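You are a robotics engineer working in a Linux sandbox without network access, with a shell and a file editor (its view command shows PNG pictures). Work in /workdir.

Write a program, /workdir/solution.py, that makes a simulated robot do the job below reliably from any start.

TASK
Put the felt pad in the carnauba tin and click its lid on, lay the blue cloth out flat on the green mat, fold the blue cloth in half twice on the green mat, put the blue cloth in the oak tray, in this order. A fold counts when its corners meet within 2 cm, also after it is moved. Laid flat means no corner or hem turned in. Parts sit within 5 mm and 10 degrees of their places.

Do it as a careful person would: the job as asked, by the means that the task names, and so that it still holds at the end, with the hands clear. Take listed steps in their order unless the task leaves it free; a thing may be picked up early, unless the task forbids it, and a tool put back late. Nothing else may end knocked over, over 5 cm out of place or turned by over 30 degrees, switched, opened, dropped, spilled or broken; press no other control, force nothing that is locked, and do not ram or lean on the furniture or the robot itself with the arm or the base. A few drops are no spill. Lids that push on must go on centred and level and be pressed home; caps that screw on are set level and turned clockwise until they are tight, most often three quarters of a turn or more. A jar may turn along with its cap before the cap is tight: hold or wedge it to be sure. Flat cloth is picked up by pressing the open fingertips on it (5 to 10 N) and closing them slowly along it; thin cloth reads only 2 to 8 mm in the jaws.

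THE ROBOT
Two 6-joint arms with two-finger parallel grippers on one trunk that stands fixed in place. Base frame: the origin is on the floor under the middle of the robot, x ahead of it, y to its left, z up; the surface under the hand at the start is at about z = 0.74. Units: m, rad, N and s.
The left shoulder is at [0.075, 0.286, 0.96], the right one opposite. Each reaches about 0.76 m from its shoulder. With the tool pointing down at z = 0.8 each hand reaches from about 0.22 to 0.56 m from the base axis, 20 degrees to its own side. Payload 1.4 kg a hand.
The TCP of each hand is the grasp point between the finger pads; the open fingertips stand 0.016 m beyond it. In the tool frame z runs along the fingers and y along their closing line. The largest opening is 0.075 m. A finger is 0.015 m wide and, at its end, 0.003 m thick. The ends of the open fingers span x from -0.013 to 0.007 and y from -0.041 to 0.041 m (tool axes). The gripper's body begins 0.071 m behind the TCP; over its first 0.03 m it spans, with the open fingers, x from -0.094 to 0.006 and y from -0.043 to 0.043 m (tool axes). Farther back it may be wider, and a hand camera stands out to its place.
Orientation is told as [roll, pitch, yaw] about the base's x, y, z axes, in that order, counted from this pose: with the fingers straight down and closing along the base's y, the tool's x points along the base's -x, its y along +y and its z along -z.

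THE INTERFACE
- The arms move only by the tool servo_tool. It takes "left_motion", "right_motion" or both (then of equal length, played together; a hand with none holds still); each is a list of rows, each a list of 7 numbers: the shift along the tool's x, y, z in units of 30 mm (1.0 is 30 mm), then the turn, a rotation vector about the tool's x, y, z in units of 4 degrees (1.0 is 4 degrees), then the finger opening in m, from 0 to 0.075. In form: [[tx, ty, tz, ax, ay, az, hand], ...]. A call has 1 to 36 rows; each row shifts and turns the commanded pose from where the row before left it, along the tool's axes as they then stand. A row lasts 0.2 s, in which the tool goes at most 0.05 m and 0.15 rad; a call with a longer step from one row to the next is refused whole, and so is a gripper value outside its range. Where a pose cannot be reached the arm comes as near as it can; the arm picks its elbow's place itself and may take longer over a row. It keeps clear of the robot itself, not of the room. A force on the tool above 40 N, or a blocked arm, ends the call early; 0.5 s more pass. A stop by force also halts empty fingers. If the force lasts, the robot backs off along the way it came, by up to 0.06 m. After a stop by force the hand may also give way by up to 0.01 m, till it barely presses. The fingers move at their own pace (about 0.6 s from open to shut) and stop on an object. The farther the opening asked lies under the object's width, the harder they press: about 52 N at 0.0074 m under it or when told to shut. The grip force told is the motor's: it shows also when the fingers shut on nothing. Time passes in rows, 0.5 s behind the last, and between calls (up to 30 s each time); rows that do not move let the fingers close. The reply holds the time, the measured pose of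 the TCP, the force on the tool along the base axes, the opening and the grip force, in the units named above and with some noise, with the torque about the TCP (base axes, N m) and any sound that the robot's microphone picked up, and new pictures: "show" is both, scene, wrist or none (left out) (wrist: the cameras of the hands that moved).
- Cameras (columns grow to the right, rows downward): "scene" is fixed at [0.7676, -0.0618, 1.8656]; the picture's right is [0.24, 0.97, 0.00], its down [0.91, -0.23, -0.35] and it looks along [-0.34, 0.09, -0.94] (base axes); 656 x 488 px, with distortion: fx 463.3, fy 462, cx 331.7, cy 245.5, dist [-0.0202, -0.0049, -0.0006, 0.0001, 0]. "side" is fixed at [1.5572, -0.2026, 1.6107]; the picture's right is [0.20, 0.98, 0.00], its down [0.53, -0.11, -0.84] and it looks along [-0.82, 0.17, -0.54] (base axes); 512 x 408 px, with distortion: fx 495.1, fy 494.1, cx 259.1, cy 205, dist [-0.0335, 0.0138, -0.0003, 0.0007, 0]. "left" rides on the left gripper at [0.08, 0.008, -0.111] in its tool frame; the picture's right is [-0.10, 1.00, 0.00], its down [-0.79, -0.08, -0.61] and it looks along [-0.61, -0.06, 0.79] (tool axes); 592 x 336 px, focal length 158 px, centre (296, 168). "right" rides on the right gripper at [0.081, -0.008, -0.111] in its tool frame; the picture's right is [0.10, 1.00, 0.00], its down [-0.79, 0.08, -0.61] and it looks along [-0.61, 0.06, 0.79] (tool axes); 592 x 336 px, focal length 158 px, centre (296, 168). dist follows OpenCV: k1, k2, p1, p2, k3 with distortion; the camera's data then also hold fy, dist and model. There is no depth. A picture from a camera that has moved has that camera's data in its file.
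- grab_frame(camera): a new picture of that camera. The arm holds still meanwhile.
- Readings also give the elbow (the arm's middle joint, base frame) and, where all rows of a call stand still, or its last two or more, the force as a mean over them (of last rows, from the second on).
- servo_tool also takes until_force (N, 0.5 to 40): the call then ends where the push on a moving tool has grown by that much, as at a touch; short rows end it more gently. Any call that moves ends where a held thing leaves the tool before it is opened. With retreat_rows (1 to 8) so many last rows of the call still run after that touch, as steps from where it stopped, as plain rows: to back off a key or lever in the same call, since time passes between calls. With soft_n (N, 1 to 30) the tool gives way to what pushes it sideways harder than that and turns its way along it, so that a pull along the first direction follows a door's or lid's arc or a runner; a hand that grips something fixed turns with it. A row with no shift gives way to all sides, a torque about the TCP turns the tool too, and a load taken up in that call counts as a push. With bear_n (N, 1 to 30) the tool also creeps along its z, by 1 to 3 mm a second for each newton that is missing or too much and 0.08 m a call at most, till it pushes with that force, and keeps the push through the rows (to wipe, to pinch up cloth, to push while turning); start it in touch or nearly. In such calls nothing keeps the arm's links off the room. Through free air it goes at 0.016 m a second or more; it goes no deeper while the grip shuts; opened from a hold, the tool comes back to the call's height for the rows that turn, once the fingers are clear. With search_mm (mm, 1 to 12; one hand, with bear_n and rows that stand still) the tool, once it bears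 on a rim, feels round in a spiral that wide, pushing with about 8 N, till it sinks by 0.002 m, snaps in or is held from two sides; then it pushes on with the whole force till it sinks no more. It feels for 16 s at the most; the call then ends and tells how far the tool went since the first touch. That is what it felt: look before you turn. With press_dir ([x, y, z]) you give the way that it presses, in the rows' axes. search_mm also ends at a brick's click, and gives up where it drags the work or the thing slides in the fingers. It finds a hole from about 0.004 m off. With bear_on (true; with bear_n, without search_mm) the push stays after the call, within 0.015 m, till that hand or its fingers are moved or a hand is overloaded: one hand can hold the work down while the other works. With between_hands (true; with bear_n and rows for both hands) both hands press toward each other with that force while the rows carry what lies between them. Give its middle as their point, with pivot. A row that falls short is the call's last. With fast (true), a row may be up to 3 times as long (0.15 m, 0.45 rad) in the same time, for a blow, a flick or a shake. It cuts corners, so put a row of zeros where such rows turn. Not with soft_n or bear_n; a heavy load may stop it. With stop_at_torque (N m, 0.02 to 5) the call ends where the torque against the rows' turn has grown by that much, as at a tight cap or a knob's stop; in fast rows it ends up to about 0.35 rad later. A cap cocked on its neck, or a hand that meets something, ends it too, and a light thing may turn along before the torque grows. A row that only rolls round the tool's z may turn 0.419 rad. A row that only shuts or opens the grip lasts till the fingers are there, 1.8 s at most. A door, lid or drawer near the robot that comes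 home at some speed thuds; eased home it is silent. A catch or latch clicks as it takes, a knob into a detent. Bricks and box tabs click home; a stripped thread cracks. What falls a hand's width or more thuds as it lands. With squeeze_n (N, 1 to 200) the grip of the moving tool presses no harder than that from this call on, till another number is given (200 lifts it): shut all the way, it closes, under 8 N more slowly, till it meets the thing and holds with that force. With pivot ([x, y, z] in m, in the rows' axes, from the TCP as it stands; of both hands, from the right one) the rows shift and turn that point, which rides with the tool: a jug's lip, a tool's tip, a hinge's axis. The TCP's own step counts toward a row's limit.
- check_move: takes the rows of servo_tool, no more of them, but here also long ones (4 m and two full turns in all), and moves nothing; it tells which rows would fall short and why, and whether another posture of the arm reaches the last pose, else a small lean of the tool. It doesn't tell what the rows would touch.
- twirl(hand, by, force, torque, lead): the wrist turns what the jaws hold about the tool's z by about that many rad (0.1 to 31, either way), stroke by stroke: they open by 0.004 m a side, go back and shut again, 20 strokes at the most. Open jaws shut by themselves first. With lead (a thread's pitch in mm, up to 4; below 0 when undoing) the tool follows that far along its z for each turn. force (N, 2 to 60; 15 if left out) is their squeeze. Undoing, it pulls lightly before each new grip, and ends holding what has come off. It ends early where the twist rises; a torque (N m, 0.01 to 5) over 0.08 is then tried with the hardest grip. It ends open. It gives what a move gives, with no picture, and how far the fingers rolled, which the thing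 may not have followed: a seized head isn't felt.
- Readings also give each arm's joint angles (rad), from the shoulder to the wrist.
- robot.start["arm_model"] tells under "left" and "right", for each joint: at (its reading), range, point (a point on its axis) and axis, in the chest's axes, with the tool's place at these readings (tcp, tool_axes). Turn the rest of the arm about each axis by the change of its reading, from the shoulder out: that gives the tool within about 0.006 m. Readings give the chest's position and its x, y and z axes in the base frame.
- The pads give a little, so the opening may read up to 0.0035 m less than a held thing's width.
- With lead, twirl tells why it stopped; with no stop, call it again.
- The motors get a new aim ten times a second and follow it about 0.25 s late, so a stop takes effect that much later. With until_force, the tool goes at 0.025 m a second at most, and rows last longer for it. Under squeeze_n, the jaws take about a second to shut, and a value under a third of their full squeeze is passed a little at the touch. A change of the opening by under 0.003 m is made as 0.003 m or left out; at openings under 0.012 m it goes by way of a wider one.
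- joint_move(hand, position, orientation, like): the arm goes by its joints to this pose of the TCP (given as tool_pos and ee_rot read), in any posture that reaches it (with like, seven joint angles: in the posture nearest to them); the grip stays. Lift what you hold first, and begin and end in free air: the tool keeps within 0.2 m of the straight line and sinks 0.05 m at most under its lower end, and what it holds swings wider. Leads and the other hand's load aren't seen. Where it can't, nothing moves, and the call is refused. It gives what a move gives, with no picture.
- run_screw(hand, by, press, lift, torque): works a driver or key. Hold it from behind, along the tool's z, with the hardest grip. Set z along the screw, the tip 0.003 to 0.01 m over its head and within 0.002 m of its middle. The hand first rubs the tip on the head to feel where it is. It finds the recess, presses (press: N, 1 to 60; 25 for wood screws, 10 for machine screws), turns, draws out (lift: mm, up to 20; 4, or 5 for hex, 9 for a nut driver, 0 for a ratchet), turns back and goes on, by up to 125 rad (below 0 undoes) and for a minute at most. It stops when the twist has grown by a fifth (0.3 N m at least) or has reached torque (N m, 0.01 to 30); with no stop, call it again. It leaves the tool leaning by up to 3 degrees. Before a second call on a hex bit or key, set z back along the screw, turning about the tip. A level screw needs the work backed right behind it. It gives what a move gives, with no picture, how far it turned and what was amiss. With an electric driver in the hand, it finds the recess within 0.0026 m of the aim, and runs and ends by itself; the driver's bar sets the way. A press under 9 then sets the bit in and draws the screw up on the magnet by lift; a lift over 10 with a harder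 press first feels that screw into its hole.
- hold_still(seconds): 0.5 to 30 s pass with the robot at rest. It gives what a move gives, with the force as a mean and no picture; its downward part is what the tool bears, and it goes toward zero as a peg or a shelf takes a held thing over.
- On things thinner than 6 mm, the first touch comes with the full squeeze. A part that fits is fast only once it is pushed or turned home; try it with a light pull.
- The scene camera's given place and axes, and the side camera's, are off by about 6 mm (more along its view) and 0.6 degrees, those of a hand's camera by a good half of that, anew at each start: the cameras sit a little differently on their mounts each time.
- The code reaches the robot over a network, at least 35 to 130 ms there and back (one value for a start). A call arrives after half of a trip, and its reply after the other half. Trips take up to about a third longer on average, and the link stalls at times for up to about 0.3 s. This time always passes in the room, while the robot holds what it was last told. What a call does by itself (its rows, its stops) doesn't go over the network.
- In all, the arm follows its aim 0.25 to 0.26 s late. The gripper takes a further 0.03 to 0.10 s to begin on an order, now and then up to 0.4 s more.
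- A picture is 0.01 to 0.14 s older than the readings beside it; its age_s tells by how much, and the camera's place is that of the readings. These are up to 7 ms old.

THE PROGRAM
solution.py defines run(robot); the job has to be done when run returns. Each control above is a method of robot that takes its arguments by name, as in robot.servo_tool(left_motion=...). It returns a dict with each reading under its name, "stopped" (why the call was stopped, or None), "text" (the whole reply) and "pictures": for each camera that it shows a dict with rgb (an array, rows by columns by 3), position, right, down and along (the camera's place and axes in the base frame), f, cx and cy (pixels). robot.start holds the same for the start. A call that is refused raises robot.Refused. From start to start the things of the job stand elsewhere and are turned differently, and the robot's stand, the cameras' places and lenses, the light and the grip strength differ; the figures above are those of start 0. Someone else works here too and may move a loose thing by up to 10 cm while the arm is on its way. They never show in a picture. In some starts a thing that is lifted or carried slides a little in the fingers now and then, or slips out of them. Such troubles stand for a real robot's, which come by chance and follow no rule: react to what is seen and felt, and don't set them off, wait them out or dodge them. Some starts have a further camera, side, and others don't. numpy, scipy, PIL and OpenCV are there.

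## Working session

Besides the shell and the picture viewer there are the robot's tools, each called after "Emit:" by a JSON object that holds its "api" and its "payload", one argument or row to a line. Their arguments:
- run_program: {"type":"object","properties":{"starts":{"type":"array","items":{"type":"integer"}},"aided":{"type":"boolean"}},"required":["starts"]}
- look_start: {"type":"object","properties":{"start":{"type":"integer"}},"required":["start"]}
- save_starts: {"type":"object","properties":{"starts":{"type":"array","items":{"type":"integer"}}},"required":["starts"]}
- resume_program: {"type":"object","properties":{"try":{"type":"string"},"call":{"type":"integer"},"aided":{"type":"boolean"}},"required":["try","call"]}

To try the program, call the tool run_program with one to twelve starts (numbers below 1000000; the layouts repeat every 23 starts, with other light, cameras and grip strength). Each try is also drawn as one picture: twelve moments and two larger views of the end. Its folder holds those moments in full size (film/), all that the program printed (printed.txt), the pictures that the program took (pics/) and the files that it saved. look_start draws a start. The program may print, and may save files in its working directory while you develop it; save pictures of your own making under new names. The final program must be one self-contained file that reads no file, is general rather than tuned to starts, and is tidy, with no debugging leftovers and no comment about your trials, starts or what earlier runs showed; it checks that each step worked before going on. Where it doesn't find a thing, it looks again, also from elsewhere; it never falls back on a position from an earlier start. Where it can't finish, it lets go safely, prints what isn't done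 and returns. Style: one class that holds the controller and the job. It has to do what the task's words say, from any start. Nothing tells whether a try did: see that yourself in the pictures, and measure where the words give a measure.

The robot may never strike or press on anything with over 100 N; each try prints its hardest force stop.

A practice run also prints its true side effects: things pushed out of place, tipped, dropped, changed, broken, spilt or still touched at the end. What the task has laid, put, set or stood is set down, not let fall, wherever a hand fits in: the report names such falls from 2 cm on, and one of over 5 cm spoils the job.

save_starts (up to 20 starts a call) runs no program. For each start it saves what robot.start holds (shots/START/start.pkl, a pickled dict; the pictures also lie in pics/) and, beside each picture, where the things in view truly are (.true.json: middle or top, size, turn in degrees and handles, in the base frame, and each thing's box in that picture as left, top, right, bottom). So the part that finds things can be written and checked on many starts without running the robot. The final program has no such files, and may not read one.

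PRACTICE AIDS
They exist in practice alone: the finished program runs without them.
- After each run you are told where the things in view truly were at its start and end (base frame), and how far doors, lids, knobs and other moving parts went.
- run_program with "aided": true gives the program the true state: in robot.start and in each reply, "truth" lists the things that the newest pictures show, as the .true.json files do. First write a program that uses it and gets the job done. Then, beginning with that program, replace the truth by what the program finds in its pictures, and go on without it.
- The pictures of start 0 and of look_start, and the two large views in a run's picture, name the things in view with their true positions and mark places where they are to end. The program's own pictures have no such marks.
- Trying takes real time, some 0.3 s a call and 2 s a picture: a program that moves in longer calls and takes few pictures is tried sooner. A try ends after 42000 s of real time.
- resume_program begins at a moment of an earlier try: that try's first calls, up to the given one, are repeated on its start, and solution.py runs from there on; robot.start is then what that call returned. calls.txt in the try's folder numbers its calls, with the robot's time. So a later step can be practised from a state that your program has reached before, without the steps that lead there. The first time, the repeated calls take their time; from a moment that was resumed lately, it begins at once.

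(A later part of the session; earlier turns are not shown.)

```bash
cd /workdir; cat src/50_ctrl.py
```

```text
# ---------------------------------------------------------------- controller and job

class Job:
    """Drives both arms and does the job. A step that cannot be finished raises RuntimeError."""

    def __init__(self, robot):
        self.robot = robot
        self.clicked = False
        self.note(robot.start)
        self.aim = dict(self.read)
        self.grips = {}
        self.mount = {}
        self.opening = {hand: OPEN for hand in SIDE}
        self.errors = {hand: USUAL_ERRORS.copy() for hand in SIDE}
        self.scene_error = np.zeros(6)
        self.tint = {}
        self.gripper = {}
        self.scene = self.mat = self.spot = self.tray = self.home = self.entry = self.tin = self.square = None

    # ------------------------------------------------------------ moving

    def note(self, reply):
        self.reading, self.read = reply, {}
        self.clicked |= any(sound in str(reply.get("heard")) for sound in ("snap", "click"))
        for hand in SIDE:
            axes = Rotation.from_euler("xyz", reply[hand + "_ee_rot"]).as_matrix() @ FINGERS_DOWN
            self.read[hand] = pose_of(reply[hand + "_tool_pos"] + TIP_BEYOND_TCP * axes[:, 2], axes)

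    def corrected(self, hand, read):
        return true_pose(hand, arm_joints(hand, read), self.errors[hand])

    def as_read(self, hand, pose):
        """What the arm reads when the hand is truly at this pose."""
        read = pose
        for _ in range(3):
            joints = arm_joints(hand, read)
            read = arm_pose(hand, joints) @ np.linalg.inv(true_pose(hand, joints, self.errors[hand])) @ pose
        return read

    def pose(self, hand):
        return self.corrected(hand, self.read[hand])

    def aimed(self, hand):
        return self.corrected(hand, self.aim[hand])

    def tip(self, hand):
        return self.pose(hand)[:3, 3]

    def width(self, hand):
        return self.reading[hand + "_gripper_width"]

    def squeeze(self, hand):
        return self.reading[hand + "_grasp_force"]

    def can_reach(self, hand, pose):
        return has_room(pose) and reaches(hand, self.as_read(hand, pose))

    def reaching(self, hand, point, lean=0.1, yaw=None):
        """A pose with level fingertips that leans as near to the given angle as the arm allows, or None."""
        yaw = outward(hand, point) if yaw is None else yaw
        poses = (leaning(point, yaw, lean + more) for more in TILTS)
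        return next((pose for pose in poses if self.can_reach(hand, pose)), None)

    def nearest_to(self, hand, pose):
        """The pose in reach that comes nearest to this one: tilted if need be, else drawn in."""
        inward = at_height(unit([0.4, 0.3 * SIDE[hand]] - pose[:2, 3]), 0)
        for back, tilt in product(np.arange(0, 0.3, 0.01), TILTS):
            near = tilted(shifted(pose, back * inward), outward(hand, pose[:3, 3]), tilt)
            roll = SIDE[hand] * arm_joints(hand, near)[5]
            near = near @ nudge([0, 0, 0, 0, 0, roll - np.clip(roll, -1.8, 1.8)])
            if reaches(hand, near) and self.can_reach(hand, near):
                return near
        raise RuntimeError("a place lies out of reach")

    def play(self, tracks, **options):
        """Sends each hand's list of (pose as read, opening); tells whether it ran to its end.

        A call also ends where cloth merely shifts in the fingers: then the rest is played.
        """
        while all(tracks.values()):
            motions = {hand + "_motion": [] for hand in tracks}
            for hand, track in tracks.items():
                for pose, opening in track[:MOST_ROWS]:
                    motions[hand + "_motion"].append(row_between(self.aim[hand], pose, opening))
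                    self.aim[hand], self.opening[hand] = pose, opening
            self.note(self.robot.servo_tool(**motions, **options))
            shift = re.search(r"row (\d+).*left the tool", self.reading["stopped"] or "")
            tracks = {hand: track[int(shift[1]) - 1 if shift else MOST_ROWS:] for hand, track in tracks.items()}
            if self.reading["stopped"] or "out of reach" in self.reading["text"]:
                for hand in tracks:
                    self.aim_here(hand)
                if not shift:
                    return False
                count = max(rows_between(self.aim[hand], track[0][0], 0.15) for hand, track in tracks.items())
                tracks = {hand: [(blend(self.aim[hand], track[0][0], row / count), track[0][1])
                                 for row in range(1, count)] + track for hand, track in tracks.items()}
        return True

    def aim_here(self, hand):
        """Makes the hand's present pose its aim, which is unknown after a call that ended early."""
        self.aim[hand] = self.read[hand]
        with suppress(self.robot.Refused):
            self.note(self.robot.joint_move(hand=hand, position=self.reading[hand + "_tool_pos"],
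                                            orientation=self.reading[hand + "_ee_rot"],
                                            like=self.reading[hand + "_joint angles"]))

    def move(self, ways, speed=0.22, opening=None, rows=1, rest=0, calm=False, **options):
        """Moves hands together, each straight through its list of poses (None: stay).

        The fingers go to the opening over the first stretch; a stretch has at least so many rows.
        """
        tracks = {hand: [] for hand in ways}
        now = {hand: (self.aim[hand], self.opening[hand]) for hand in ways}
        for stretch in zip(*ways.values()):
            goals = {hand: now[hand][0] if pose is None else within_limits(hand, self.as_read(hand, pose))
                     for hand, pose in zip(ways, stretch)}
            count = max(rows, *(rows_between(now[hand][0], goal, speed) for hand, goal in goals.items()))
            for hand, goal in goals.items():
                pose, gap = now[hand]
                change = 0 if opening is None else opening - gap
                tracks[hand] += [(blend(pose, goal, row / count), gap + change * row / count)
                                 for row in range(1, count + 1)]
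                now[hand] = tracks[hand][-1]
        if calm:
            tracks = {hand: calmed([(self.aim[hand], self.opening[hand])] + track) for hand, track in tracks.items()}
        return self.play({hand: track + track[-1:] * rest for hand, track in tracks.items()}, **options)

    def go(self, hand, *poses, **options):
        return self.move({hand: poses}, **options)

    def settle(self, goals, within=0.0015, tries=3):
        """Works off what friction leaves between free hands and goals near them."""
        for _ in range(tries):
            misses = {hand: goal[:3, 3] - self.tip(hand) for hand, goal in goals.items()}
            misses = {hand: miss for hand, miss in misses.items() if within < length(miss) < 0.03}
            if not misses:
                return
            self.play({hand: [(shifted(self.aim[hand], 0.85 * miss), self.opening[hand])] * 2
                       for hand, miss in misses.items()})

    def travel(self, goals, height=TABLE + 0.11, **options):
        """Takes hands to their goals, crossing the bench at no less than this height."""
        ways = {}
        for hand, goal in goals.items():
            start = self.aimed(hand)
            joints = np.linspace(arm_joints(hand, start), arm_joints(hand, goal), 4)
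            way = [start] + [arm_pose(hand, between) for between in joints[1:-1]] + [goal]
            ways[hand] = [shifted(pose, UP * max(0, height - pose[2, 3])) for pose in way] + [goal]
        return self.move(ways, **options)

    def park(self, *hands):
        """Opens the hands and swings them out to the sides, clear of the scene camera's view."""
        goals = {hand: self.reaching(hand, [0.18, 0.55 * SIDE[hand], 0.98]) for hand in hands or SIDE}
        goals = {hand: goal for hand, goal in goals.items() if length(goal[:3, 3] - self.tip(hand)) > 0.03}
        if goals and not self.travel(goals, opening=OPEN):
            for hand, goal in 2 * list(goals.items()):
                self.go(hand, shifted(self.pose(hand), 0.08 * unit(self.tip(hand) - self.tip(OTHER[hand])) * [1, 1, 0]))
                self.travel({hand: goal}, opening=OPEN)

    # ------------------------------------------------------------ looking

    def look(self, camera):
        picture = self.robot.grab_frame(camera=camera)["pictures"][camera]
        rgb = np.asarray(picture["rgb"], np.float32)
        dist = picture.get("dist")
        view = {"rgb": rgb, "grey": rgb.mean(axis=2), "pose": camera_pose(picture),
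                "focal": np.array([picture["f"], picture.get("fy") or picture["f"]]),
                "centre": np.array([picture["cx"], picture["cy"]]),
                "dist": np.zeros(5) if dist is None else np.array(dist, float),
                "blind": self.gripper.get(camera, np.zeros(rgb.shape[:2], bool))}
        if camera in SIDE:
            mount = self.mount.setdefault(camera, np.linalg.inv(self.read[camera]) @ view["pose"])
            self.read[camera] = view["pose"] @ np.linalg.inv(mount)  # a hand may creep on after a call
            view["joints"] = arm_joints(camera, self.read[camera])
            view["pose"] = self.pose(camera) @ mount @ nudge(self.errors[camera][16:])
        else:
            view["pose"] = view["pose"] @ nudge(self.scene_error)
        if self.tint.get(camera) is None:
            self.tint[camera] = mat_tint(view, self.mat)
        tint = self.tint[camera]
        view["colour"] = chroma(rgb) - ((-0.15, -0.22) if tint is None else tint)
        view["blue"] = view["colour"][..., 1] - view["colour"][..., 0]
        return view

    def calibrate(self):
        """Finds the mat, then fits the scene camera and both arms to its edges."""
        for hand in SIDE:
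            self.look(hand)
        self.park()
        for _ in range(3):
            self.tint.clear()
            view = self.look("scene")
            self.mat = find_mat(view)
            if self.mat is not None:
                break
        else:
            raise RuntimeError("the green mat was not found")
        self.fit_scene_camera(view)
        views = {hand: [] for hand in SIDE}
        for ahead, aside, height, twist, lean in ((-0.08, 0.32, 0.15, -0.7, 0.0), (0.1, 0.22, 0.16, -0.3, 0.3),
                                                  (0.0, 0.15, 0.2, 0.8, 0.2), (-0.1, 0.15, 0.16, 0.2, -0.1),
                                                  (-0.1, 0.2, 0.13, -0.1, 0.6)):
            goals = {}
            for hand, side in SIDE.items():
                point = at_height(from_frame(self.mat, [ahead, aside * side]), TABLE + height)
                goals[hand] = self.nearest_to(hand, leaning(point, outward(hand, point) + twist * side, lean))
            self.travel(goals, rest=1)
            for hand in SIDE:
                views[hand].append(self.look(hand))
        for hand in SIDE:
            self.fit_arm(hand, views[hand])

    def fit_scene_camera(self, view):
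        rays = sight_lines(view, mat_edge(view))
        spread = np.array([0.006, 0.006, 0.012, 0.01, 0.01, 0.01])

        def misfit(error):
            pixels = off_mat_edge(view["pose"] @ nudge(error * spread), rays, self.mat) * view["focal"][0]
            return np.r_[2 * pixels, error]

        self.scene_error = spread * least_squares(misfit, np.zeros(6), loss="soft_l1").x

    def fit_arm(self, hand, views):
        mount = self.mount[hand]
        self.gripper[hand], tips = gripper_shape(views, project({**views[0], "pose": mount}, OPEN_TIPS))
        sightings = [(view["joints"], sight_lines(view, mat_edge(view))) for view in views]

        def misfit(scaled, tolerance):
            errors = USUAL_ERRORS + ERROR_SPREAD * scaled
            camera = mount @ nudge(errors[16:])
            pixels = views[0]["focal"][0] * np.concatenate(
                [off_mat_edge(true_pose(hand, joints, errors) @ camera, rays, self.mat)
                 for joints, rays in sightings])
            off_tips = project({**views[0], "pose": camera}, OPEN_TIPS) - tips
            return np.r_[scaled, 3 * off_tips.ravel(), 0.6 * tolerance * np.arctan(pixels / tolerance)]

        scaled = np.zeros(len(USUAL_ERRORS))
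        for tolerance in (15, 4, 1.5):
            fit = least_squares(misfit, scaled, args=(tolerance,), ftol=1e-3, max_nfev=15)
            scaled = fit.x
        self.errors[hand] = USUAL_ERRORS + ERROR_SPREAD * scaled
        return np.median(abs(fit.fun[len(scaled):])) / 0.6
```

```bash
cd /workdir; cat src/70_cloth.py src/90_tail.py
```

```text
    # ------------------------------------------------------------ handling cloth

    def see_cloth(self):
        for _ in range(3):
            self.park()
            self.scene = self.look("scene")
            outline = cloth_outline(self.scene, self.mat)
            if outline is not None:
                return outline
        raise RuntimeError("the blue cloth was not found")

    def sweep(self, *stations, **options):
        """Takes hands through stations, each of which gives every hand's pose."""
        return self.move({hand: [station[hand] for station in stations] for hand in stations[0]}, **options)

    def grip_at(self, hand, tip, inset=INSET, lean=0.1):
        """The pose on the bench that closes as nearly across a tip of the cloth as the arm allows, or None."""
        point = at_height(tip.place + inset * tip.inward, TABLE)
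        facing = outward(hand, point)
        twist = wrapped(bearing(tip.inward) - facing, np.pi) if tip.yaw is None else wrapped(tip.yaw - facing)
        for share in np.linspace(1, 0, 21):
            pose = self.reaching(hand, point, lean, facing + share * twist)
            if pose is not None:
                return pose
        return None

    def arms_clear(self, *stations):
        """Whether the arms keep clear of each other in these stations, with a finger's width to spare."""
        motions = {}
        for hand, side in SIDE.items():
            poses = [self.as_read(hand, self.nearest_to(hand, shifted(each[hand], [0, -0.01 * side, 0])))
                     for each in stations]
            motions[hand + "_motion"] = [row_between(*step, OPEN) for step in zip([self.aim[hand]] + poses, poses)]
        return "other arm" not in self.robot.check_move(**motions)["text"]

    def hover(self, grips, opening):
        """Brings the hands, from outside, to just above their grips; tells whether they got there."""
        middle = np.mean([pose[:3, 3] for pose in grips.values()], axis=0)
        apart = {hand: shifted(pose, 0.05 * UP + (0.12 - min(length(pose[:3, 3] - middle), 0.12))
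                               * unit(pose[:3, 3] - middle)) for hand, pose in grips.items()}
        there = all(length(self.tip(hand) - pose[:3, 3]) < 0.04 for hand, pose in grips.items())
        if not (there or self.travel(apart, opening=opening, height=TABLE + 0.08)):
            return False
        self.sweep(raised(grips, 0.019), opening=opening)
        self.settle(raised(grips, 0.016), within=0.002, tries=2)
        self.grips.update(grips)
        return True

    def shut_slowly(self, *hands, opening=0.008):
        rows = int((self.opening[hands[0]] - opening) / 0.0059)
        self.sweep(dict.fromkeys(hands), opening=opening, rows=rows, squeeze_n=200)

    def tighten(self, hands, force):
        """Shuts the fingers step by step, only until they hold so hard: a crushed tuck does not fall open again."""
        for opening in (0.008, 0.0048, 0.0016):
            loose = [hand for hand in hands if self.squeeze(hand) < force and self.opening[hand] > opening + 0.003]
            if loose:
                self.sweep(dict.fromkeys(loose), opening=opening)

    def nip(self, grips, force):
        """Presses the open fingers on the cloth, closes them along it and lifts the tuck."""
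        self.sweep(grips, {hand: pushing(hand, pose, -force * UP) for hand, pose in grips.items()}, rows=2)
        self.shut_slowly(*grips)
        self.tighten(grips, 7)
        self.sweep(raised(grips, 0.002))
        self.tighten(grips, 3)
        self.sweep(raised(grips, 0.02), rows=2)

    def pinch(self, tips, inset=INSET, opening=PINCH, lean=0.1):
        """Pinches the cloth up at each hand's tip, deeper and wider where that fails; tells whether all hold."""
        for more in (0.0, 0.005, 0.012):
            grips = {hand: self.grip_at(hand, tip, inset + more, lean) for hand, tip in tips.items()
                     if not (more and self.holding(hand))}
            if not grips or any(pose is None for pose in grips.values()):
                break
            if not self.hover(grips, min(opening + 2 * more, WIDE_PINCH)):
                break
            self.nip(grips, 6.5 + 200 * more)
        return self.holding(*tips)

    def holding(self, *hands):
        return all(0.0008 < self.width(hand) < 0.025 and self.squeeze(hand) > 0.6 for hand in hands)

    def let_go(self, *hands, opening=PINCH):
        self.sweep(dict.fromkeys(hands), opening=opening)
        self.withdraw(*hands)

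    def set_down(self, *hands, opening=PINCH):
        """Lets go of the cloth; where a carry ended early, only after lowering it onto the bench."""
        for hand in hands:
            x, y, height = self.tip(hand) - TABLE * UP
            if height > 0.03 and self.holding(hand):
                place = [np.clip(x, self.mat[0] - 0.05, 0.58), max(y, self.mat[1] - 0.05)]
                self.carry([{hand: placed(self.pose(hand), at_height(place, TABLE + up))} for up in (height, 0.015)])
        self.let_go(*hands, opening=opening)

    def withdraw(self, *hands):
        self.sweep({hand: shifted(self.aimed(hand), 0.02 * UP - 0.03 * self.aimed(hand)[:3, 2]) for hand in hands},
                   speed=0.12)

    def carry(self, stations, speed=0.2):
        """Takes hands smoothly through stations, as nearly as they reach; tells whether all still hold."""
        steps = []
        for first, second in zip([{hand: self.aimed(hand) for hand in stations[0]}] + stations, stations):
            count = max(rows_between(first[hand], second[hand], 0.95 * speed) for hand in first)
            steps += [{hand: self.nearest_to(hand, blend(first[hand], second[hand], (row + 1) / count))
                       for hand in first} for row in range(count)]
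        return self.sweep(*steps, speed=speed, calm=True) and self.holding(*stations[0])

    def lined_up(self, middle, angle, gap, height, tilt=0.0):
        """A station for both hands on such a line, set against it as at the pinch, then tilted about it."""
        station, change = {}, angle - line_between(self.grips)[1]
        for hand, side in SIDE.items():
            yaw = yaw_of(self.grips[hand])
            pose = tilted(turned(self.grips[hand], np.clip(yaw + change, -2.2, 2.2) - yaw), angle - np.pi / 2, tilt)
            station[hand] = placed(pose, at_height(middle + side * gap / 2 * heading(angle), TABLE + height))
        return station

    def hoisting(self, middle, gap, height):
        """Stations that lift what both hands hold until it hangs, and bring them abreast."""
        first_middle, first_angle, _ = line_between(self.grips)
        return [self.lined_up(first_middle + moved * (middle - first_middle),
                              first_angle + swung * wrapped(np.pi / 2 - first_angle), gap, height)
                for moved, swung in ((0.4, 0.3), (0.7, 0.7), (1.0, 1.0))]

    def stretch(self):
        """Draws the hands apart until the cloth between them is taut; tells how far apart that is."""
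        for _ in range(10):
            self.sweep({hand: shifted(self.aimed(hand), [0, 0.015 * side, 0]) for hand, side in SIDE.items()}, rows=2)
            gap = self.tip("left")[1] - self.tip("right")[1]
            if self.aimed("left")[1, 3] - self.aimed("right")[1, 3] - gap > 0.014 or not self.holding(*SIDE):
                break
        return gap

    def hang_out(self, tips):
        """Lifts the cloth by the first of the tips in reach and draws it out, so that its farthest corner trails."""
        x, y = self.spot[0] - 0.02, max(self.mat[1] - 0.09, -0.15)
        for hand, tip in product(SIDE, tips):
            if self.grip_at(hand, tip) is not None:
                if self.pinch({hand: tip}):
                    way = [(np.clip(y, tip.place[1] - 0.2, tip.place[1] + 0.1), 0.47), (y, 0.47), (y + 0.08, 0.4),
                           (y + 0.4, 0.06), (y + 0.48, 0.01)]
                    self.carry([{hand: leaning([x, across, TABLE + height], -0.6 * SIDE[hand], 0.1)}
                                for across, height in way])
                return self.set_down(hand)
        raise RuntimeError("the cloth lies out of reach")

    def laying(self, way, start, end):
        """Places and heights through which to lay hanging cloth down this way, along x from start to end."""
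        span = np.clip(start, max(0.26, self.mat[0] - MAT / 2 - 0.02), 0.73) - end[0]
        return [(end + [np.clip(span, -to_go, to_go), 0], height) for to_go, height in way]

    def lay_out(self, tips, way):
        """Lifts the cloth by two tips, stretches it and lays it down along the way."""
        if self.pinch(tips):
            gap = max(line_between(self.grips)[2] - 0.035, 0.16)
            if self.carry(self.hoisting(way[0][0], gap, way[0][1] + 0.015)):
                gap = self.stretch() - 0.012
            self.carry([self.lined_up(place, np.pi / 2, gap, height) for place, height in way], 0.16)
        self.set_down(*SIDE)

    def plan_lay(self, outline, spent):
        """The best tips that both hands can lay the cloth out by, the way, and whether it may then lie flat."""
        for flaws, tips, beyond in pairs_of(outline, spent):
            self.grips = {hand: self.grip_at(hand, tip) for hand, tip in tips.items()}
            if flaws < 0.19 and all(pose is not None for pose in self.grips.values()):
                last = beyond and flaws < 0.1 and spread_of(outline) > 0.55
                y = self.spot[1] if last else max(0, self.mat[1] + 0.08)
                x = self.spot[0] - 0.147 if beyond else max(0.64, self.mat[0] + 0.11)
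                way = self.laying(LAYING, 1.0 * beyond, np.array([x, y]))
                gap = max(line_between(self.grips)[2] - 0.035, 0.16)
                if self.arms_clear(raised(self.grips, 0.08), self.grips, *self.hoisting(way[0][0], gap, way[0][1]),
                                   self.lined_up(way[-1][0], np.pi / 2, gap, 0.02)):
                    return tips, way, last
        return None

    def smooth(self, corners, left, right):
        """Presses on two corners and strokes them outward."""
        tips = {"left": corner_tip(corners, left), "right": corner_tip(corners, right)}
        grips = {hand: self.grip_at(hand, tip) for hand, tip in tips.items()}
        if all(pose is not None for pose in grips.values()) and self.travel(raised(grips, 0.02), opening=0.0):
            self.settle(raised(grips, 0.02), within=0.003, tries=1)
            out = {hand: at_height(-tip.inward, 0) for hand, tip in tips.items()}
            self.sweep(grips, {hand: pushing(hand, pose, -4 * UP) for hand, pose in grips.items()},
                       *({hand: pushing(hand, shifted(pose, far * out[hand]), pull * out[hand] - 4 * UP)
                          for hand, pose in grips.items()} for far, pull in ((0.015, 2), (0.006, 0))), rows=3)
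            self.sweep(raised({hand: self.pose(hand) for hand in SIDE}, 0.04))

    def flatten(self):
        """Lays the cloth out again and again, by the best corners that show, until it lies flat on the mat."""
        outline, spent, tries = self.see_cloth(), [], 0
        for attempt in range(20):
            plan = self.plan_lay(outline, spent) if tries < 8 and (attempt or spread_of(outline) > 0.45) else None
            if plan is None:
                self.hang_out(sorted(tips_of(outline), key=lambda tip: 0.1 * near_any(tip, spent)
                                     - length(tip.place - outline.mean(axis=0))))
                spent, tries = [self.tip("left")[:2]], 0
                outline = self.see_cloth()
                continue
            tips, way, last = plan
            self.lay_out(tips, way)
            spent, tries = [self.tip(hand)[:2] for hand in SIDE], tries + 1
            outline = self.see_cloth()
            for left, right in ((3, 1), (2, 0)):
                if last and 0.004 < misshape(outline, (CLOTH, CLOTH)) < 0.016:
                    self.smooth(four_corners(outline)[0], left, right)
                    outline = self.see_cloth()
            if last and misshape(outline, (CLOTH, CLOTH)) <= 0.007:
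                return four_corners(outline)[0]
        raise RuntimeError("the cloth would not lie flat")

    def halve(self, corners, lean, run):
        """Lifts the cloth by its middle line, so that the halves hang together, and lays them down over this run."""
        tips = halving_line(self.scene, corners)
        grips = {hand: self.grip_at(hand, tip, 0.018, lean) for hand, tip in tips.items()}
        if any(pose is None for pose in grips.values()) or not self.hover(grips, WIDE_PINCH):
            raise RuntimeError("the middle of the cloth is out of reach")
        if self.pinch({hand: halving_line(self.look(hand), corners)[hand] for hand in SIDE}, 0.018, WIDE_PINCH, lean):
            middle, _, gap = line_between(self.grips)
            end = np.array([max(0.37, self.mat[0] - 0.17), middle[1]])
            way = self.laying(HALVING, end[0] + run, end)
            if self.carry(self.hoisting(way[0][0], gap + 0.004, way[0][1] + 0.025)):
                self.carry([self.lined_up(place, np.pi / 2, gap + 0.004, height, 0.7) for place, height in way], 0.12)
        self.set_down(*SIDE, opening=0.024)

    def swivel(self, corners, goal):
        """Presses on two opposite corners of the halved cloth and turns it on the mat, till its fold lies on the right."""
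        middle, angle = corners.mean(axis=0), np.pi / 2 - bearing(corners[1:3].mean(axis=0) - corners.mean(axis=0))
        tips = {"left": corner_tip(corners, 2), "right": corner_tip(corners, 0)}
        stations, pressed = [], []
        for part in np.linspace(0, 1, 21):
            frame = np.r_[middle + part * (goal - middle), part * angle]
            points = {hand: from_frame(frame, tip.place + 0.045 * tip.inward - middle) for hand, tip in tips.items()}
            stations.append({hand: self.nearest_to(hand, leaning(at_height(point, TABLE + 0.003),
                                                                 frame[2] - 0.8 - 0.5 * SIDE[hand], 0.0))
                             for hand, point in points.items()})
            pressed.append({hand: pushing(hand, pose, at_height(unit(points[hand] - frame[:2]), -6))
                            for hand, pose in stations[-1].items()})
        self.travel(raised(stations[0], 0.025), opening=0.0)
        self.sweep(stations[0], pressed[0], rows=2)
        self.sweep(*pressed, speed=0.1)
        self.sweep(stations[-1], raised(stations[-1], 0.04))
        self.park("left")

    def steer(self, places, angle):
        """Presses the open fingers on the folded cloth and slides it through the places, turning it on the first leg."""
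        places = np.concatenate([np.linspace(first, second, 16) for first, second in zip(places, places[1:])])
        yaw = (outward("right", places[0]) + outward("right", places[-1]) - angle) / 2
        poses = [self.reaching("right", at_height(place, level_at(self.tray, place) + 0.006),
                               yaw=yaw + angle * min(step / 15, 1)) for step, place in enumerate(places)]
        if all(pose is not None for pose in poses) and self.travel({"right": shifted(poses[0], 0.025 * UP)}, opening=OPEN):
            self.go("right", poses[0], pushing("right", poses[0], -6 * UP), rows=2)
            self.go("right", *(pushing("right", pose, -6 * UP) for pose in poses), speed=0.1, rest=1)
            self.go("right", shifted(self.pose("right"), 0.04 * UP))

    def see_square(self, opening):
        """Finds the folded cloth, whose open corner lies at about this bearing from its middle."""
        outline = self.see_cloth()
        if misshape(outline, (CLOTH / 2, CLOTH / 2)) > 0.03:
            raise RuntimeError("the cloth is not folded square")
        corners = four_corners(outline)[0]
        corners = np.roll(corners, -np.argmax(corners @ heading(opening)), axis=0)
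        ends = outer_corners(self.scene, corners, level_at(self.tray, corners[0]) + 0.004)
        tip = Tip(ends.mean(axis=0), np.pi / 2, unit(corners[2] - ends.mean(axis=0)))
        self.square = Square(corners, tip, length(ends[0] - ends[1]))

    def gather(self, tip, toward):
        """Shuts the fingers on the open corner from beside it, which brings the four corners together.

        The hand is turned to suit a way toward that place. Gives its pose, or None if it holds nothing.
        """
        place = tip.place + 0.015 * tip.inward
        facing = outward("right", (place + toward) / 2)
        grip = self.nearest_to("right", leaning(at_height(place, level_at(self.tray, place)),
                                                facing + wrapped(bearing(tip.inward) - facing, np.pi), 0.0))
        self.hover({"right": grip}, OPEN)
        self.go("right", grip, pushing("right", grip, -3 * UP), rows=2)
        self.shut_slowly("right", opening=0.014)
        self.go("right", shifted(grip, 0.001 * UP))
        self.tighten(["right"], 3)
        return grip

    def tow(self, tip, way):
        """Draws the folded cloth by its open corner through (place, height) of the way, then pats the corner down."""
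        grip = self.gather(tip, way[-1][0])
        self.carry([{"right": placed(grip, at_height(*step))} for step in way], 0.08)
        self.go("right", None, opening=0.04)
        place = self.tip("right")[:2] - 0.007 * tip.inward
        pat = self.nearest_to("right", placed(grip, at_height(place, level_at(self.tray, place) + 0.008)))
        inside = shifted(pat, at_height(0.04 * tip.inward, 0.004))
        self.go("right", shifted(pat, 0.035 * UP))
        self.go("right", shifted(inside, 0.03 * UP), opening=0.008, rows=3)
        self.go("right", inside, pat, pushing("right", pat, -3 * UP), speed=0.06, rows=2)
        self.go("right", shifted(pat, 0.04 * UP))

    def square_up(self):
        """Lifts the open corner, gathered, until the layers have slid into line."""
        for within in (0.015, 0.017, 0.019):
            if self.square.apart < within:
                return
            tip = self.square.tip
            level, frame = level_at(self.tray, tip.place), np.r_[tip.place, bearing(tip.inward)]
            self.tow(tip, [(from_frame(frame, step[:2]), level + step[2])
                           for step in ((0.035, 0, 0.07), (0.035, 0.025, 0.07), (0.035, -0.025, 0.07),
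                                        (0.035, 0, 0.07), (0.008, 0, 0.006))])
            self.see_square(bearing(-tip.inward))
        if self.square.apart > 0.023:
            raise RuntimeError("the corners of the cloth do not meet")

    def line_up(self):
        """Slides and turns the folded cloth, a little at a time, until it points at the tray's corner."""
        way = self.tray[2] + self.entry
        start = self.tray[:2] + RUN_UP * heading(way)
        for _ in range(7):
            middle, opening = self.square.corners.mean(axis=0), bearing(-self.square.tip.inward)
            angle = wrapped(way + np.pi - opening)
            if abs(angle) < 0.1 and length(middle - start) < 0.015:
                break
            goal = start if abs(angle) < 1.15 else (middle + start) / 2
            angle = np.clip(angle, -1.15, 1.15)
            self.steer([middle, [goal[0], max(middle[1], goal[1])], goal], angle)
            self.see_square(opening + 0.6 * angle)

    # ------------------------------------------------------------ the job

    def fold_twice(self, corners):
        self.halve(corners, 0.1, 0.26)
        outline = self.see_cloth()
        if misshape(outline, (CLOTH / 2, CLOTH)) > 0.016:
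            raise RuntimeError("the first fold is crooked")
        self.swivel(four_corners(outline)[0], [self.spot[0], np.clip(0, self.mat[1] - 0.1, self.mat[1] + 0.1)])
        outline = self.see_cloth()
        if misshape(outline, (CLOTH, CLOTH / 2)) > 0.02:
            raise RuntimeError("the halved cloth would not turn")
        self.halve(four_corners(outline)[0], 0.45, 0.23)
        self.see_square(np.pi / 4)
        self.square_up()

    def fold_cloth(self):
        """Lays the cloth flat and folds it twice, from the beginning again where a fold goes wrong."""
        self.slide_tray(self.plan_bench())
        for _ in range(4):
            corners = self.flatten()
            with suppress(RuntimeError):
                return self.fold_twice(corners)
        raise RuntimeError("the folds would not come out straight")

    def stow_cloth(self):
        back = heading(self.tray[2] + self.entry)
        for _ in range(3):
            self.line_up()
            tip = self.square.tip
            self.tow(tip, [(tip.place + 0.015 * back, TABLE + 0.06), (self.tray[:2] + 0.05 * back, TABLE + 0.06),
                           (self.tray[:2] - 0.03 * back, TABLE + 0.04), (self.tray[:2] - 0.092 * back, TABLE + 0.014)])
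            self.see_square(bearing(-back))
            if abs(into_frame(self.tray, self.square.corners)).max() < TRAY_OUTER:
                return self.square_up()
        raise RuntimeError("the cloth would not go into the tray")

    def survey(self):
        self.calibrate()
        self.spot = np.clip([0.44, 0], self.mat[:2] - 0.035, self.mat[:2] + 0.03)
        self.see_tray(self.mat[:2] - [0, 0.33])
        self.home = self.tray

    def tidy_up(self):
        """Lets go of what is still held, slides the tray back to where it stood and takes the hands away."""
        held = [hand for hand in SIDE if self.reading[hand + "_grasp_force"] > 1.5]
        if held and self.mat is not None:
            self.set_down(*held, opening=OPEN)
        if self.home is not None:
            self.see_tray(self.tray[:2])
            self.slide_tray(self.home)
        self.park()

    def run(self):
        steps = [(self.survey, "finding the things"), (self.put_pad_in_tin, "pad into the tin"),
                 (self.put_lid_on, "lid on the tin"), (self.fold_cloth, "cloth laid flat and folded twice"),
                 (self.stow_cloth, "cloth into the tray")]
        for todo in (steps, [(self.tidy_up, "tray back in its place, hands clear")]):
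            try:
                while todo:
                    todo[0][0]()
                    todo.pop(0)
            except (RuntimeError, self.robot.Refused) as trouble:
                print(f"Stopped: {trouble}. Not done: {'; '.join(name for _, name in todo)}.")


def run(robot):
    Job(robot).run()
```

```bash
cd /workdir; cat src/42_cloth_vision.py src/60_tray.py
```

```text
# ---------------------------------------------------------------- the cloth in pictures

def cloth_outline(view, mat):
    """Places 2 mm apart round the cloth, anticlockwise; None if it does not show."""
    places = grid(mat[:2] + [0.0, 0.05], 0.6, 0.002)
    blue = (from_above(view, "blue", places, TABLE + 0.003) > BLUE) & (into_frame(mat, places)[..., 0] > -MAT / 2 - 0.05)
    mask = largest_patch(morph(morph(blue, cv2.MORPH_OPEN, 1), cv2.MORPH_CLOSE, 5))
    if mask.sum() < 1000:
        return None
    line = ndimage.gaussian_filter1d(outlines(mask)[0], 1.5, axis=0, mode="wrap")
    line = places[0, 0] + 0.002 * line[:, ::-1]
    along = np.cumsum(length(line - np.roll(line, 1, axis=0)))
    steps = np.arange(0, along[-1], 0.002)
    return np.stack([np.interp(steps, along, part, period=along[-1]) for part in line.T], axis=-1)


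def spread_of(outline):
    """The share of the cloth's area that its outline covers."""
    return cv2.contourArea(outline.astype(np.float32)) / CLOTH ** 2


def tips_of(outline):
    """Where the outline juts out: place, inner angle and the way inward."""
    ahead = unit(np.roll(outline, -20, axis=0) - np.roll(outline, -4, axis=0))
    behind = unit(np.roll(outline, 20, axis=0) - np.roll(outline, 4, axis=0))
    angles = (bearing(behind) - bearing(ahead)) % (2 * np.pi)
    chords = length(np.roll(outline, -14, axis=0) - np.roll(outline, 14, axis=0))
    sharpest = (chords == ndimage.minimum_filter1d(chords, 21, mode="wrap")) & (angles < 2.6)
    return [Tip(outline[index], angles[index], heading(bearing(ahead[index]) + angles[index] / 2))
            for index in np.flatnonzero(sharpest)]


def near_any(tip, places):
    return any(length(tip.place - place) < 0.06 for place in places)


def pairs_of(outline, spent):
    """Pairs of tips for the two hands, with how unlike neighbouring corners they are, the likeliest first.

    Tips at places that are spent count less. Each pair tells whether the cloth lies beyond it.
    """
    pairs = []
    for left, right in permutations(tips_of(outline), 2):
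        hem, bulge = left.place - right.place, aside(left.place, right.place, outline)
        if abs(bearing(hem) - np.pi / 2) < 1.3 and 0.18 < length(hem) < 1.12 * CLOTH:
            flaws = (abs(length(hem) - CLOTH) + min(bulge.max(), -bulge.min()) + 0.01 * (bulge.mean() < 0)
                     + 0.04 * (abs(left.angle - np.pi / 2) + abs(right.angle - np.pi / 2))
                     + 0.02 * (near_any(left, spent) + near_any(right, spent)) ** 3)
            pairs.append((flaws, {"left": left, "right": right}, bulge.mean() > 0))
    return sorted(pairs, key=lambda pair: pair[0])


def four_corners(outline):
    """Corners of the four straight sides that fit the outline, and how far it strays from them."""
    box = cv2.boxPoints(cv2.minAreaRect(outline.astype(np.float32) * 1000)) / 1000
    corners = box[np.argsort(bearing(box - box.mean(axis=0)))].astype(float)
    corners = np.roll(corners, -np.argmax([unit(second - first)[0] for first, second in sides_of(corners)]), axis=0)
    for _ in range(3):
        gaps = abs(np.array([aside(first, second, outline) for first, second in sides_of(corners)]))
        lines = []
        for side in range(4):
            points = outline[gaps.argmin(axis=0) == side].astype(np.float32) * 1000
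            if len(points) < 10:
                return corners, CLOTH
            dx, dy, x, y = cv2.fitLine(points, cv2.DIST_L1, 0, 0.01, 0.01).ravel()
            lines.append([dy, -dx, (dx * y - dy * x) / 1000])
        crossings = np.cross(np.roll(lines, 1, axis=0), lines)
        if abs(crossings[:, 2]).min() < 0.5:
            return corners, CLOTH
        corners = (crossings[:, :2] / crossings[:, 2:]).astype(float)
    return corners, max(gaps.min(axis=0).max(), 0.7 * length(outline[:, None] - corners).min(axis=0).max())


def corner_tip(corners, index):
    ways = unit(corners[[index - 1, (index + 1) % 4]] - corners[index])
    return Tip(corners[index], np.pi / 2, unit(ways.sum(axis=0)))


def side_middle(view, first, second):
    """The middle of a side of the cloth: at the woven stripe next to halfway, where one shows."""
    middle, along = (first + second) / 2, unit(second - first)
    steps, depths = np.arange(-0.024, 0.0241, 0.001), np.linspace(0.008, 0.03, 12)
    places = middle + steps[:, None, None] * along + depths[:, None] * heading(bearing(along) + np.pi / 2)
    light = sample(view["rgb"][..., 0], project(view, at_height(places, TABLE + 0.004))).mean(axis=1)
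    light = ndimage.gaussian_filter1d(light, 2)
    return middle + steps[light.argmax()] * along * (light.max() > 1.15 * np.median(light))


def halving_line(view, corners):
    """A tip for each hand at the middles of the left and right sides, such that the hands face each other."""
    right, left = side_middle(view, *corners[:2]), side_middle(view, *corners[2:])
    across = unit(right - left)
    return {"left": Tip(left, np.pi, across, bearing(across)), "right": Tip(right, np.pi, -across, bearing(-across))}


def outer_corners(view, square, height):
    """The two of the cloth's own corners that lie farthest to either side of the square's first."""
    places = grid(square[0], 0.07, 0.001)
    mask = largest_patch(morph(from_above(view, "blue", places, height) > 0.7 * BLUE, cv2.MORPH_CLOSE, 3))
    ways = heading(bearing(square[0] - square[2]) + np.array([-0.5, 0.5]))
    return places[mask][(places[mask] @ ways.T).argmax(axis=0)]


def misshape(outline, size):
    """How far an outline is from a rectangle of this size along x and y."""
    corners, stray = four_corners(outline)
    sides = length(np.roll(corners, -1, axis=0) - corners)
    return max(stray, abs(sides - np.tile(size, 2)).max() / 2)



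    def views_of(self, place, height):
        """Pictures of a place, one after the other: the scene camera's, then the right hand's from above."""
        self.park()
        yield self.look("scene")
        for shift in ([0.0, 0.0], [-0.06, 0.06], [0.0, -0.08]):
            point = at_height(place + shift, TABLE + height)
            self.travel({"right": self.nearest_to("right", leaning(point, outward("right", point), -0.4))}, rest=1)
            yield self.look("right")

    # ------------------------------------------------------------ the tray

    def see_tray(self, near):
        for view in self.views_of(near, 0.2):
            tray = find_tray(view, self.mat)
            if tray is not None:
                self.tray = tray
                return
        raise RuntimeError("the oak tray was not found")

    def wall_grip(self, goal):
        """The poses from and to which to slide the tray, by the wall that lies most in line with its middle."""
        grips = []
        for side, along in product(np.pi * np.array([0.5, 1, 1.5]), np.linspace(-0.07, 0.07, 8)):
            wall = TRAY_WALL * heading(side) + along * heading(side + np.pi / 2)
            first, last = from_frame(self.tray, wall), from_frame(goal, wall)
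            facing = outward("right", (first + last) / 2)
            yaw = facing + wrapped(self.tray[2] + side + np.pi / 2 - facing, np.pi)
            ends = [self.reaching("right", at_height(place, TRAY_FLOOR + 0.015), yaw=yaw + angle)
                    for place, angle in ((first, 0), (last, wrapped(goal[2] - self.tray[2])))]
            if all(end is not None for end in ends):
                lever = abs(aside(first, last, from_frame(self.tray, [0.04, 0])))
                grips.append((lever + 0.3 * max(end[2, 2] for end in ends), *ends))
        if not grips:
            raise RuntimeError("the tray is out of reach")
        return min(grips, key=lambda grip: grip[0])[1:]

    def slide_tray(self, goal):
        """Slides the tray over the bench into this frame."""
        for within in (0.012, 0.016, 0.02, 0.028, 0.036):
            if length(goal[:2] - self.tray[:2]) < within and abs(wrapped(goal[2] - self.tray[2])) < 6 * within:
                return
            start, end = self.wall_grip(goal)
            self.travel({"right": shifted(start, 0.025 * UP)}, opening=0.028)
            self.settle({"right": shifted(start, 0.025 * UP)}, within=0.003)
            self.go("right", start, speed=0.08)
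            self.go("right", None, opening=0.0, squeeze_n=200)
            if self.width("right") > 0.004:
                self.go("right", end, speed=0.06, rest=2)
                self.go("right", shifted(end, np.clip(end[:3, 3] - self.tip("right"), -0.04, 0.04)), speed=0.06)
                self.go("right", self.pose("right"))
            self.let_go("right", opening=0.024)
            self.see_tray(goal[:2])
        raise RuntimeError("the tray would not slide")

    def plan_bench(self):
        """Chooses where the tray stands during the work, and over which corner of its well the cloth will come."""
        reach = from_frame(self.tray, list(product((-TRAY_OUTER, TRAY_LEDGE), (-TRAY_OUTER, TRAY_OUTER))))
        away = min(0, self.spot[1] - CLOTH / 2 - 0.045 - reach[:, 1].max())
        plans = []
        for corner, hindrance in ((-1, 0.6), (1, 0.15), (3, 0.0), (5, 0.0)):
            way = self.tray[2] + corner * np.pi / 4
            start = self.tray[0] + RUN_UP * np.cos(way)
            ahead = np.clip(start, max(self.mat[0] - 0.12, 0.35), 0.6) - start
            plans.append((abs(wrapped(way - np.pi / 2)) + hindrance + 4 * abs(ahead), ahead, corner * np.pi / 4))
        _, ahead, self.entry = min(plans)
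        to_bench_edge = min(0, self.mat[0] - MAT / 2 - 0.015 - reach[:, 0].min())
        return self.tray + [max(ahead, to_bench_edge), away, 0]

    # ------------------------------------------------------------ pad, tin and lid

    def spy(self, view, thing, near, reach):
        """The middle of the top of pad or lid, if it shows near a place."""
        for within in (reach, 0.02):
            on_tin = thing is LID and length(near - self.tin) < 0.02
            level = SEAT if on_tin else level_at(self.tray, near)
            near = find_round(view, thing, near, within, level, thing.look)
            if near is None:
                return None
        return at_height(near, level + thing.height)

    def seek(self, thing):
        middle = from_frame(self.tray, [0.07, 0])
        for view in self.views_of(middle, 0.16):
            top = self.spy(view, thing, middle, 0.3)
            if top is not None:
                return top
        raise RuntimeError(f"the {thing.name} was not found")

    def views_of_tin(self):
        for height in (0.035, 0.06):
            above = self.reaching("right", at_height(self.tin, RIM + height), 0.2)
            if above is None:
                raise RuntimeError("the tin is out of reach")
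            self.travel({"right": above}, height=above[2, 3], opening=OPEN, rest=1)
            yield self.look("right")

    def seek_tin(self):
        """Finds the open tin on the tray's ledge, and measures its place from close by."""
        ledge = from_frame(self.tray, [(TRAY_OUTER + TRAY_LEDGE) / 2, 0])
        for view in self.views_of(ledge, 0.16):
            self.tin = find_round(view, TIN, ledge, 0.12, LEDGE_TOP, TIN.look)
            for close in () if self.tin is None else self.views_of_tin():
                place = find_round(close, TIN, self.tin, 0.03, LEDGE_TOP, TIN.look)
                if place is not None:
                    self.tin = place
                    return
        raise RuntimeError("the tin was not found")

    def grip_round(self, top, opening):
        """The pose at a round thing's top that keeps the fingers off tin and walls, with a lean that suits the tin."""
        def cramped(twist):
            fingers = rectangle(np.r_[top[:2], outward("right", top) + twist], (0.024, opening + 0.01))
            walls = abs(abs(into_frame(self.tray, fingers)).max(axis=1) - TRAY_WALL) - 0.005
            return 0.002 * abs(twist) - min(walls.min(), length(fingers - self.tin).min() - 0.034, 0.006)

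        for twist, lean in product(sorted(np.arange(-1.5, 1.6, 0.25), key=cramped), np.arange(0.1, 0.8, 0.04)):
            grip = leaning(top, outward("right", top) + twist, lean)
            at_tin = leaning(at_height(self.tin, SEAT), outward("right", self.tin), lean)
            if all(self.can_reach("right", shifted(pose, up * UP)) for pose in (grip, at_tin) for up in (-0.02, 0.05)):
                return grip, at_tin
        raise RuntimeError("a part lies out of reach")

    def fetch(self, thing):
        """Picks pad or lid up once it stays where it was seen; the pose that holds it on the tin's seat, or None."""
        top, opening = self.seek(thing), 2 * thing.radius + 0.016
        for _ in range(5):
            grip, at_tin = self.grip_round(top, opening)
            self.travel({"right": shifted(grip, 0.012 * UP)}, height=TRAY_TOP + 0.045, opening=opening, rest=2)
            seen, top = top, self.spy(self.look("right"), thing, top[:2], 0.12)
            if top is None:
                top = self.seek(thing)
            elif length(top - seen) < 0.008:
                break
        else:
            return None
        self.settle({"right": placed(grip, top + 0.005 * UP)})
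        self.settle({"right": placed(grip, top - thing.bite * UP)}, tries=2)
        self.go("right", None, opening=0.0, squeeze_n=thing.squeeze)
        depth = top[2] - self.tip("right")[2]
        if self.holds(thing):
            self.go("right", placed(grip, at_height(top, max(top[2], TRAY_TOP + thing.height))), speed=0.1)
        if self.holds(thing):
            return shifted(at_tin, (thing.height - depth) * UP)
        self.let_go("right", opening=opening)
        return None

    def holds(self, thing):
        return -0.011 < self.width("right") - 2 * thing.radius < 0.005

    def bring(self, thing, seated):
        """Carries pad or lid over the tin; the seated pose, corrected for how it sits in the fingers, or None."""
        above = shifted(seated, 0.02 * UP)
        self.go("right", shifted(above, at_height(0.06 * unit(self.tip("right")[:2] - self.tin), 0)), above,
                speed=0.1, rest=1)
        view = self.look("right")
        tip = self.tip("right")
        middle = find_round(view, thing, tip, thing.radius / 2, tip[2] + SEAT - seated[2, 3], "felt", "metal")
        if not self.holds(thing):
            self.let_go("right", opening=OPEN)
            return None
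        return seated if middle is None else shifted(seated, at_height(tip[:2] - middle, 0))

    def release_pad(self, seated):
        """Feels for the tin's mouth with the pad, and lets go as low as the fingers can still open over the rim."""
        for miss in FEELING:
            at_rim = placed(seated, at_height(from_frame(np.r_[seated[:2, 3], yaw_of(seated)], 1.5 * miss), RIM))
            self.settle({"right": shifted(at_rim, 0.016 * UP)}, within=0.001)
            self.settle({"right": shifted(at_rim, 0.005 * UP)}, tries=2)
            if self.tip("right")[2] < RIM + 0.009:
                break
        for height in (0.009, 0.013, 0.017):
            self.go("right", None, opening=0.048)
            if self.width("right") > 0.045:
                break
            self.go("right", None, opening=0.0)
            self.settle({"right": shifted(at_rim, height * UP)}, tries=2)
        self.withdraw("right")

    def pad_is_seated(self):
        return any(find_round(view, PAD, self.tin, 0.008, WAX, PAD.look) is not None for view in self.views_of_tin())

    def stroke_rim(self, angle):
        """Passes the shut fingers over the tin from one side, so that a pad that caught on its rim tips in."""
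        over = self.nearest_to("right", leaning(at_height(self.tin, RIM + 0.007), outward("right", self.tin), 0.1))
        beside = shifted(over, at_height(0.055 * heading(yaw_of(over) + angle), 0))
        self.travel({"right": beside}, opening=0.0)
        self.go("right", over, speed=0.04)

    def put_pad_in_tin(self):
        self.seek_tin()
        for _ in range(6):
            seated = self.fetch(PAD)
            seated = None if seated is None else self.bring(PAD, seated)
            if seated is not None:
                self.release_pad(seated)
            for angle in np.pi * np.array([0, 1, 0.5, -0.5, 0]):
                if self.pad_is_seated():
                    return
                if seated is not None:
                    self.stroke_rim(angle)
        raise RuntimeError("the pad would not go into the tin")

    def seat_lid(self, seated):
        """Hooks the tilted lid over the tin's near rim and rolls it level; tells whether it sank onto its seat."""
        yaw, middle = yaw_of(seated), at_height(self.tin, SEAT + LID.height / 2)

        def held(out, up, tilt=0.0):
            swing = tilted(pose_of(middle, np.eye(3)), yaw, tilt) @ shifted(seated, -middle)
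            return shifted(swing, at_height(out * heading(yaw), up))

        self.go("right", held(-0.008, 0.027, 0.33))
        self.settle({"right": held(-0.008, 0.012, 0.33)})
        self.settle({"right": held(0.003, 0.011, 0.33)})
        self.go("right", held(0.008, 0.001), held(0.0, -0.005), rows=6, rest=1)
        return self.tip("right")[2] < seated[2, 3] + 0.004

    def press_home(self):
        """Bears down harder and harder until a click is heard, then eases off."""
        pose = self.pose("right")
        for force in range(9, 46, 4):
            if self.clicked or not self.go("right", pushing("right", pose, -force * UP), rows=2):
                break
        self.go("right", pose, rows=3)

    def put_lid_on(self):
        for _ in range(5):
            seated, self.clicked = self.fetch(LID), False
            for miss in FEELING:
                aim = None if seated is None else self.bring(LID, seated)
                if aim is None:
                    break
                if self.seat_lid(shifted(aim, turn("z", yaw_of(aim)) @ at_height(miss, 0))) or self.clicked:
                    self.press_home()
                if self.clicked:
                    break
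                self.go("right", shifted(aim, 0.03 * UP), speed=0.08)
            else:
                in_well = shifted(seated, at_height(self.tray[:2] - self.tin, TRAY_FLOOR - SEAT))
                self.travel({"right": self.nearest_to("right", in_well)}, height=RIM + 0.03, speed=0.1)
            self.let_go("right", opening=OPEN)
            if self.clicked and any(self.spy(view, LID, self.tin, 0.02) is not None for view in self.views_of_tin()):
                return
        raise RuntimeError("the lid would not click on")
```

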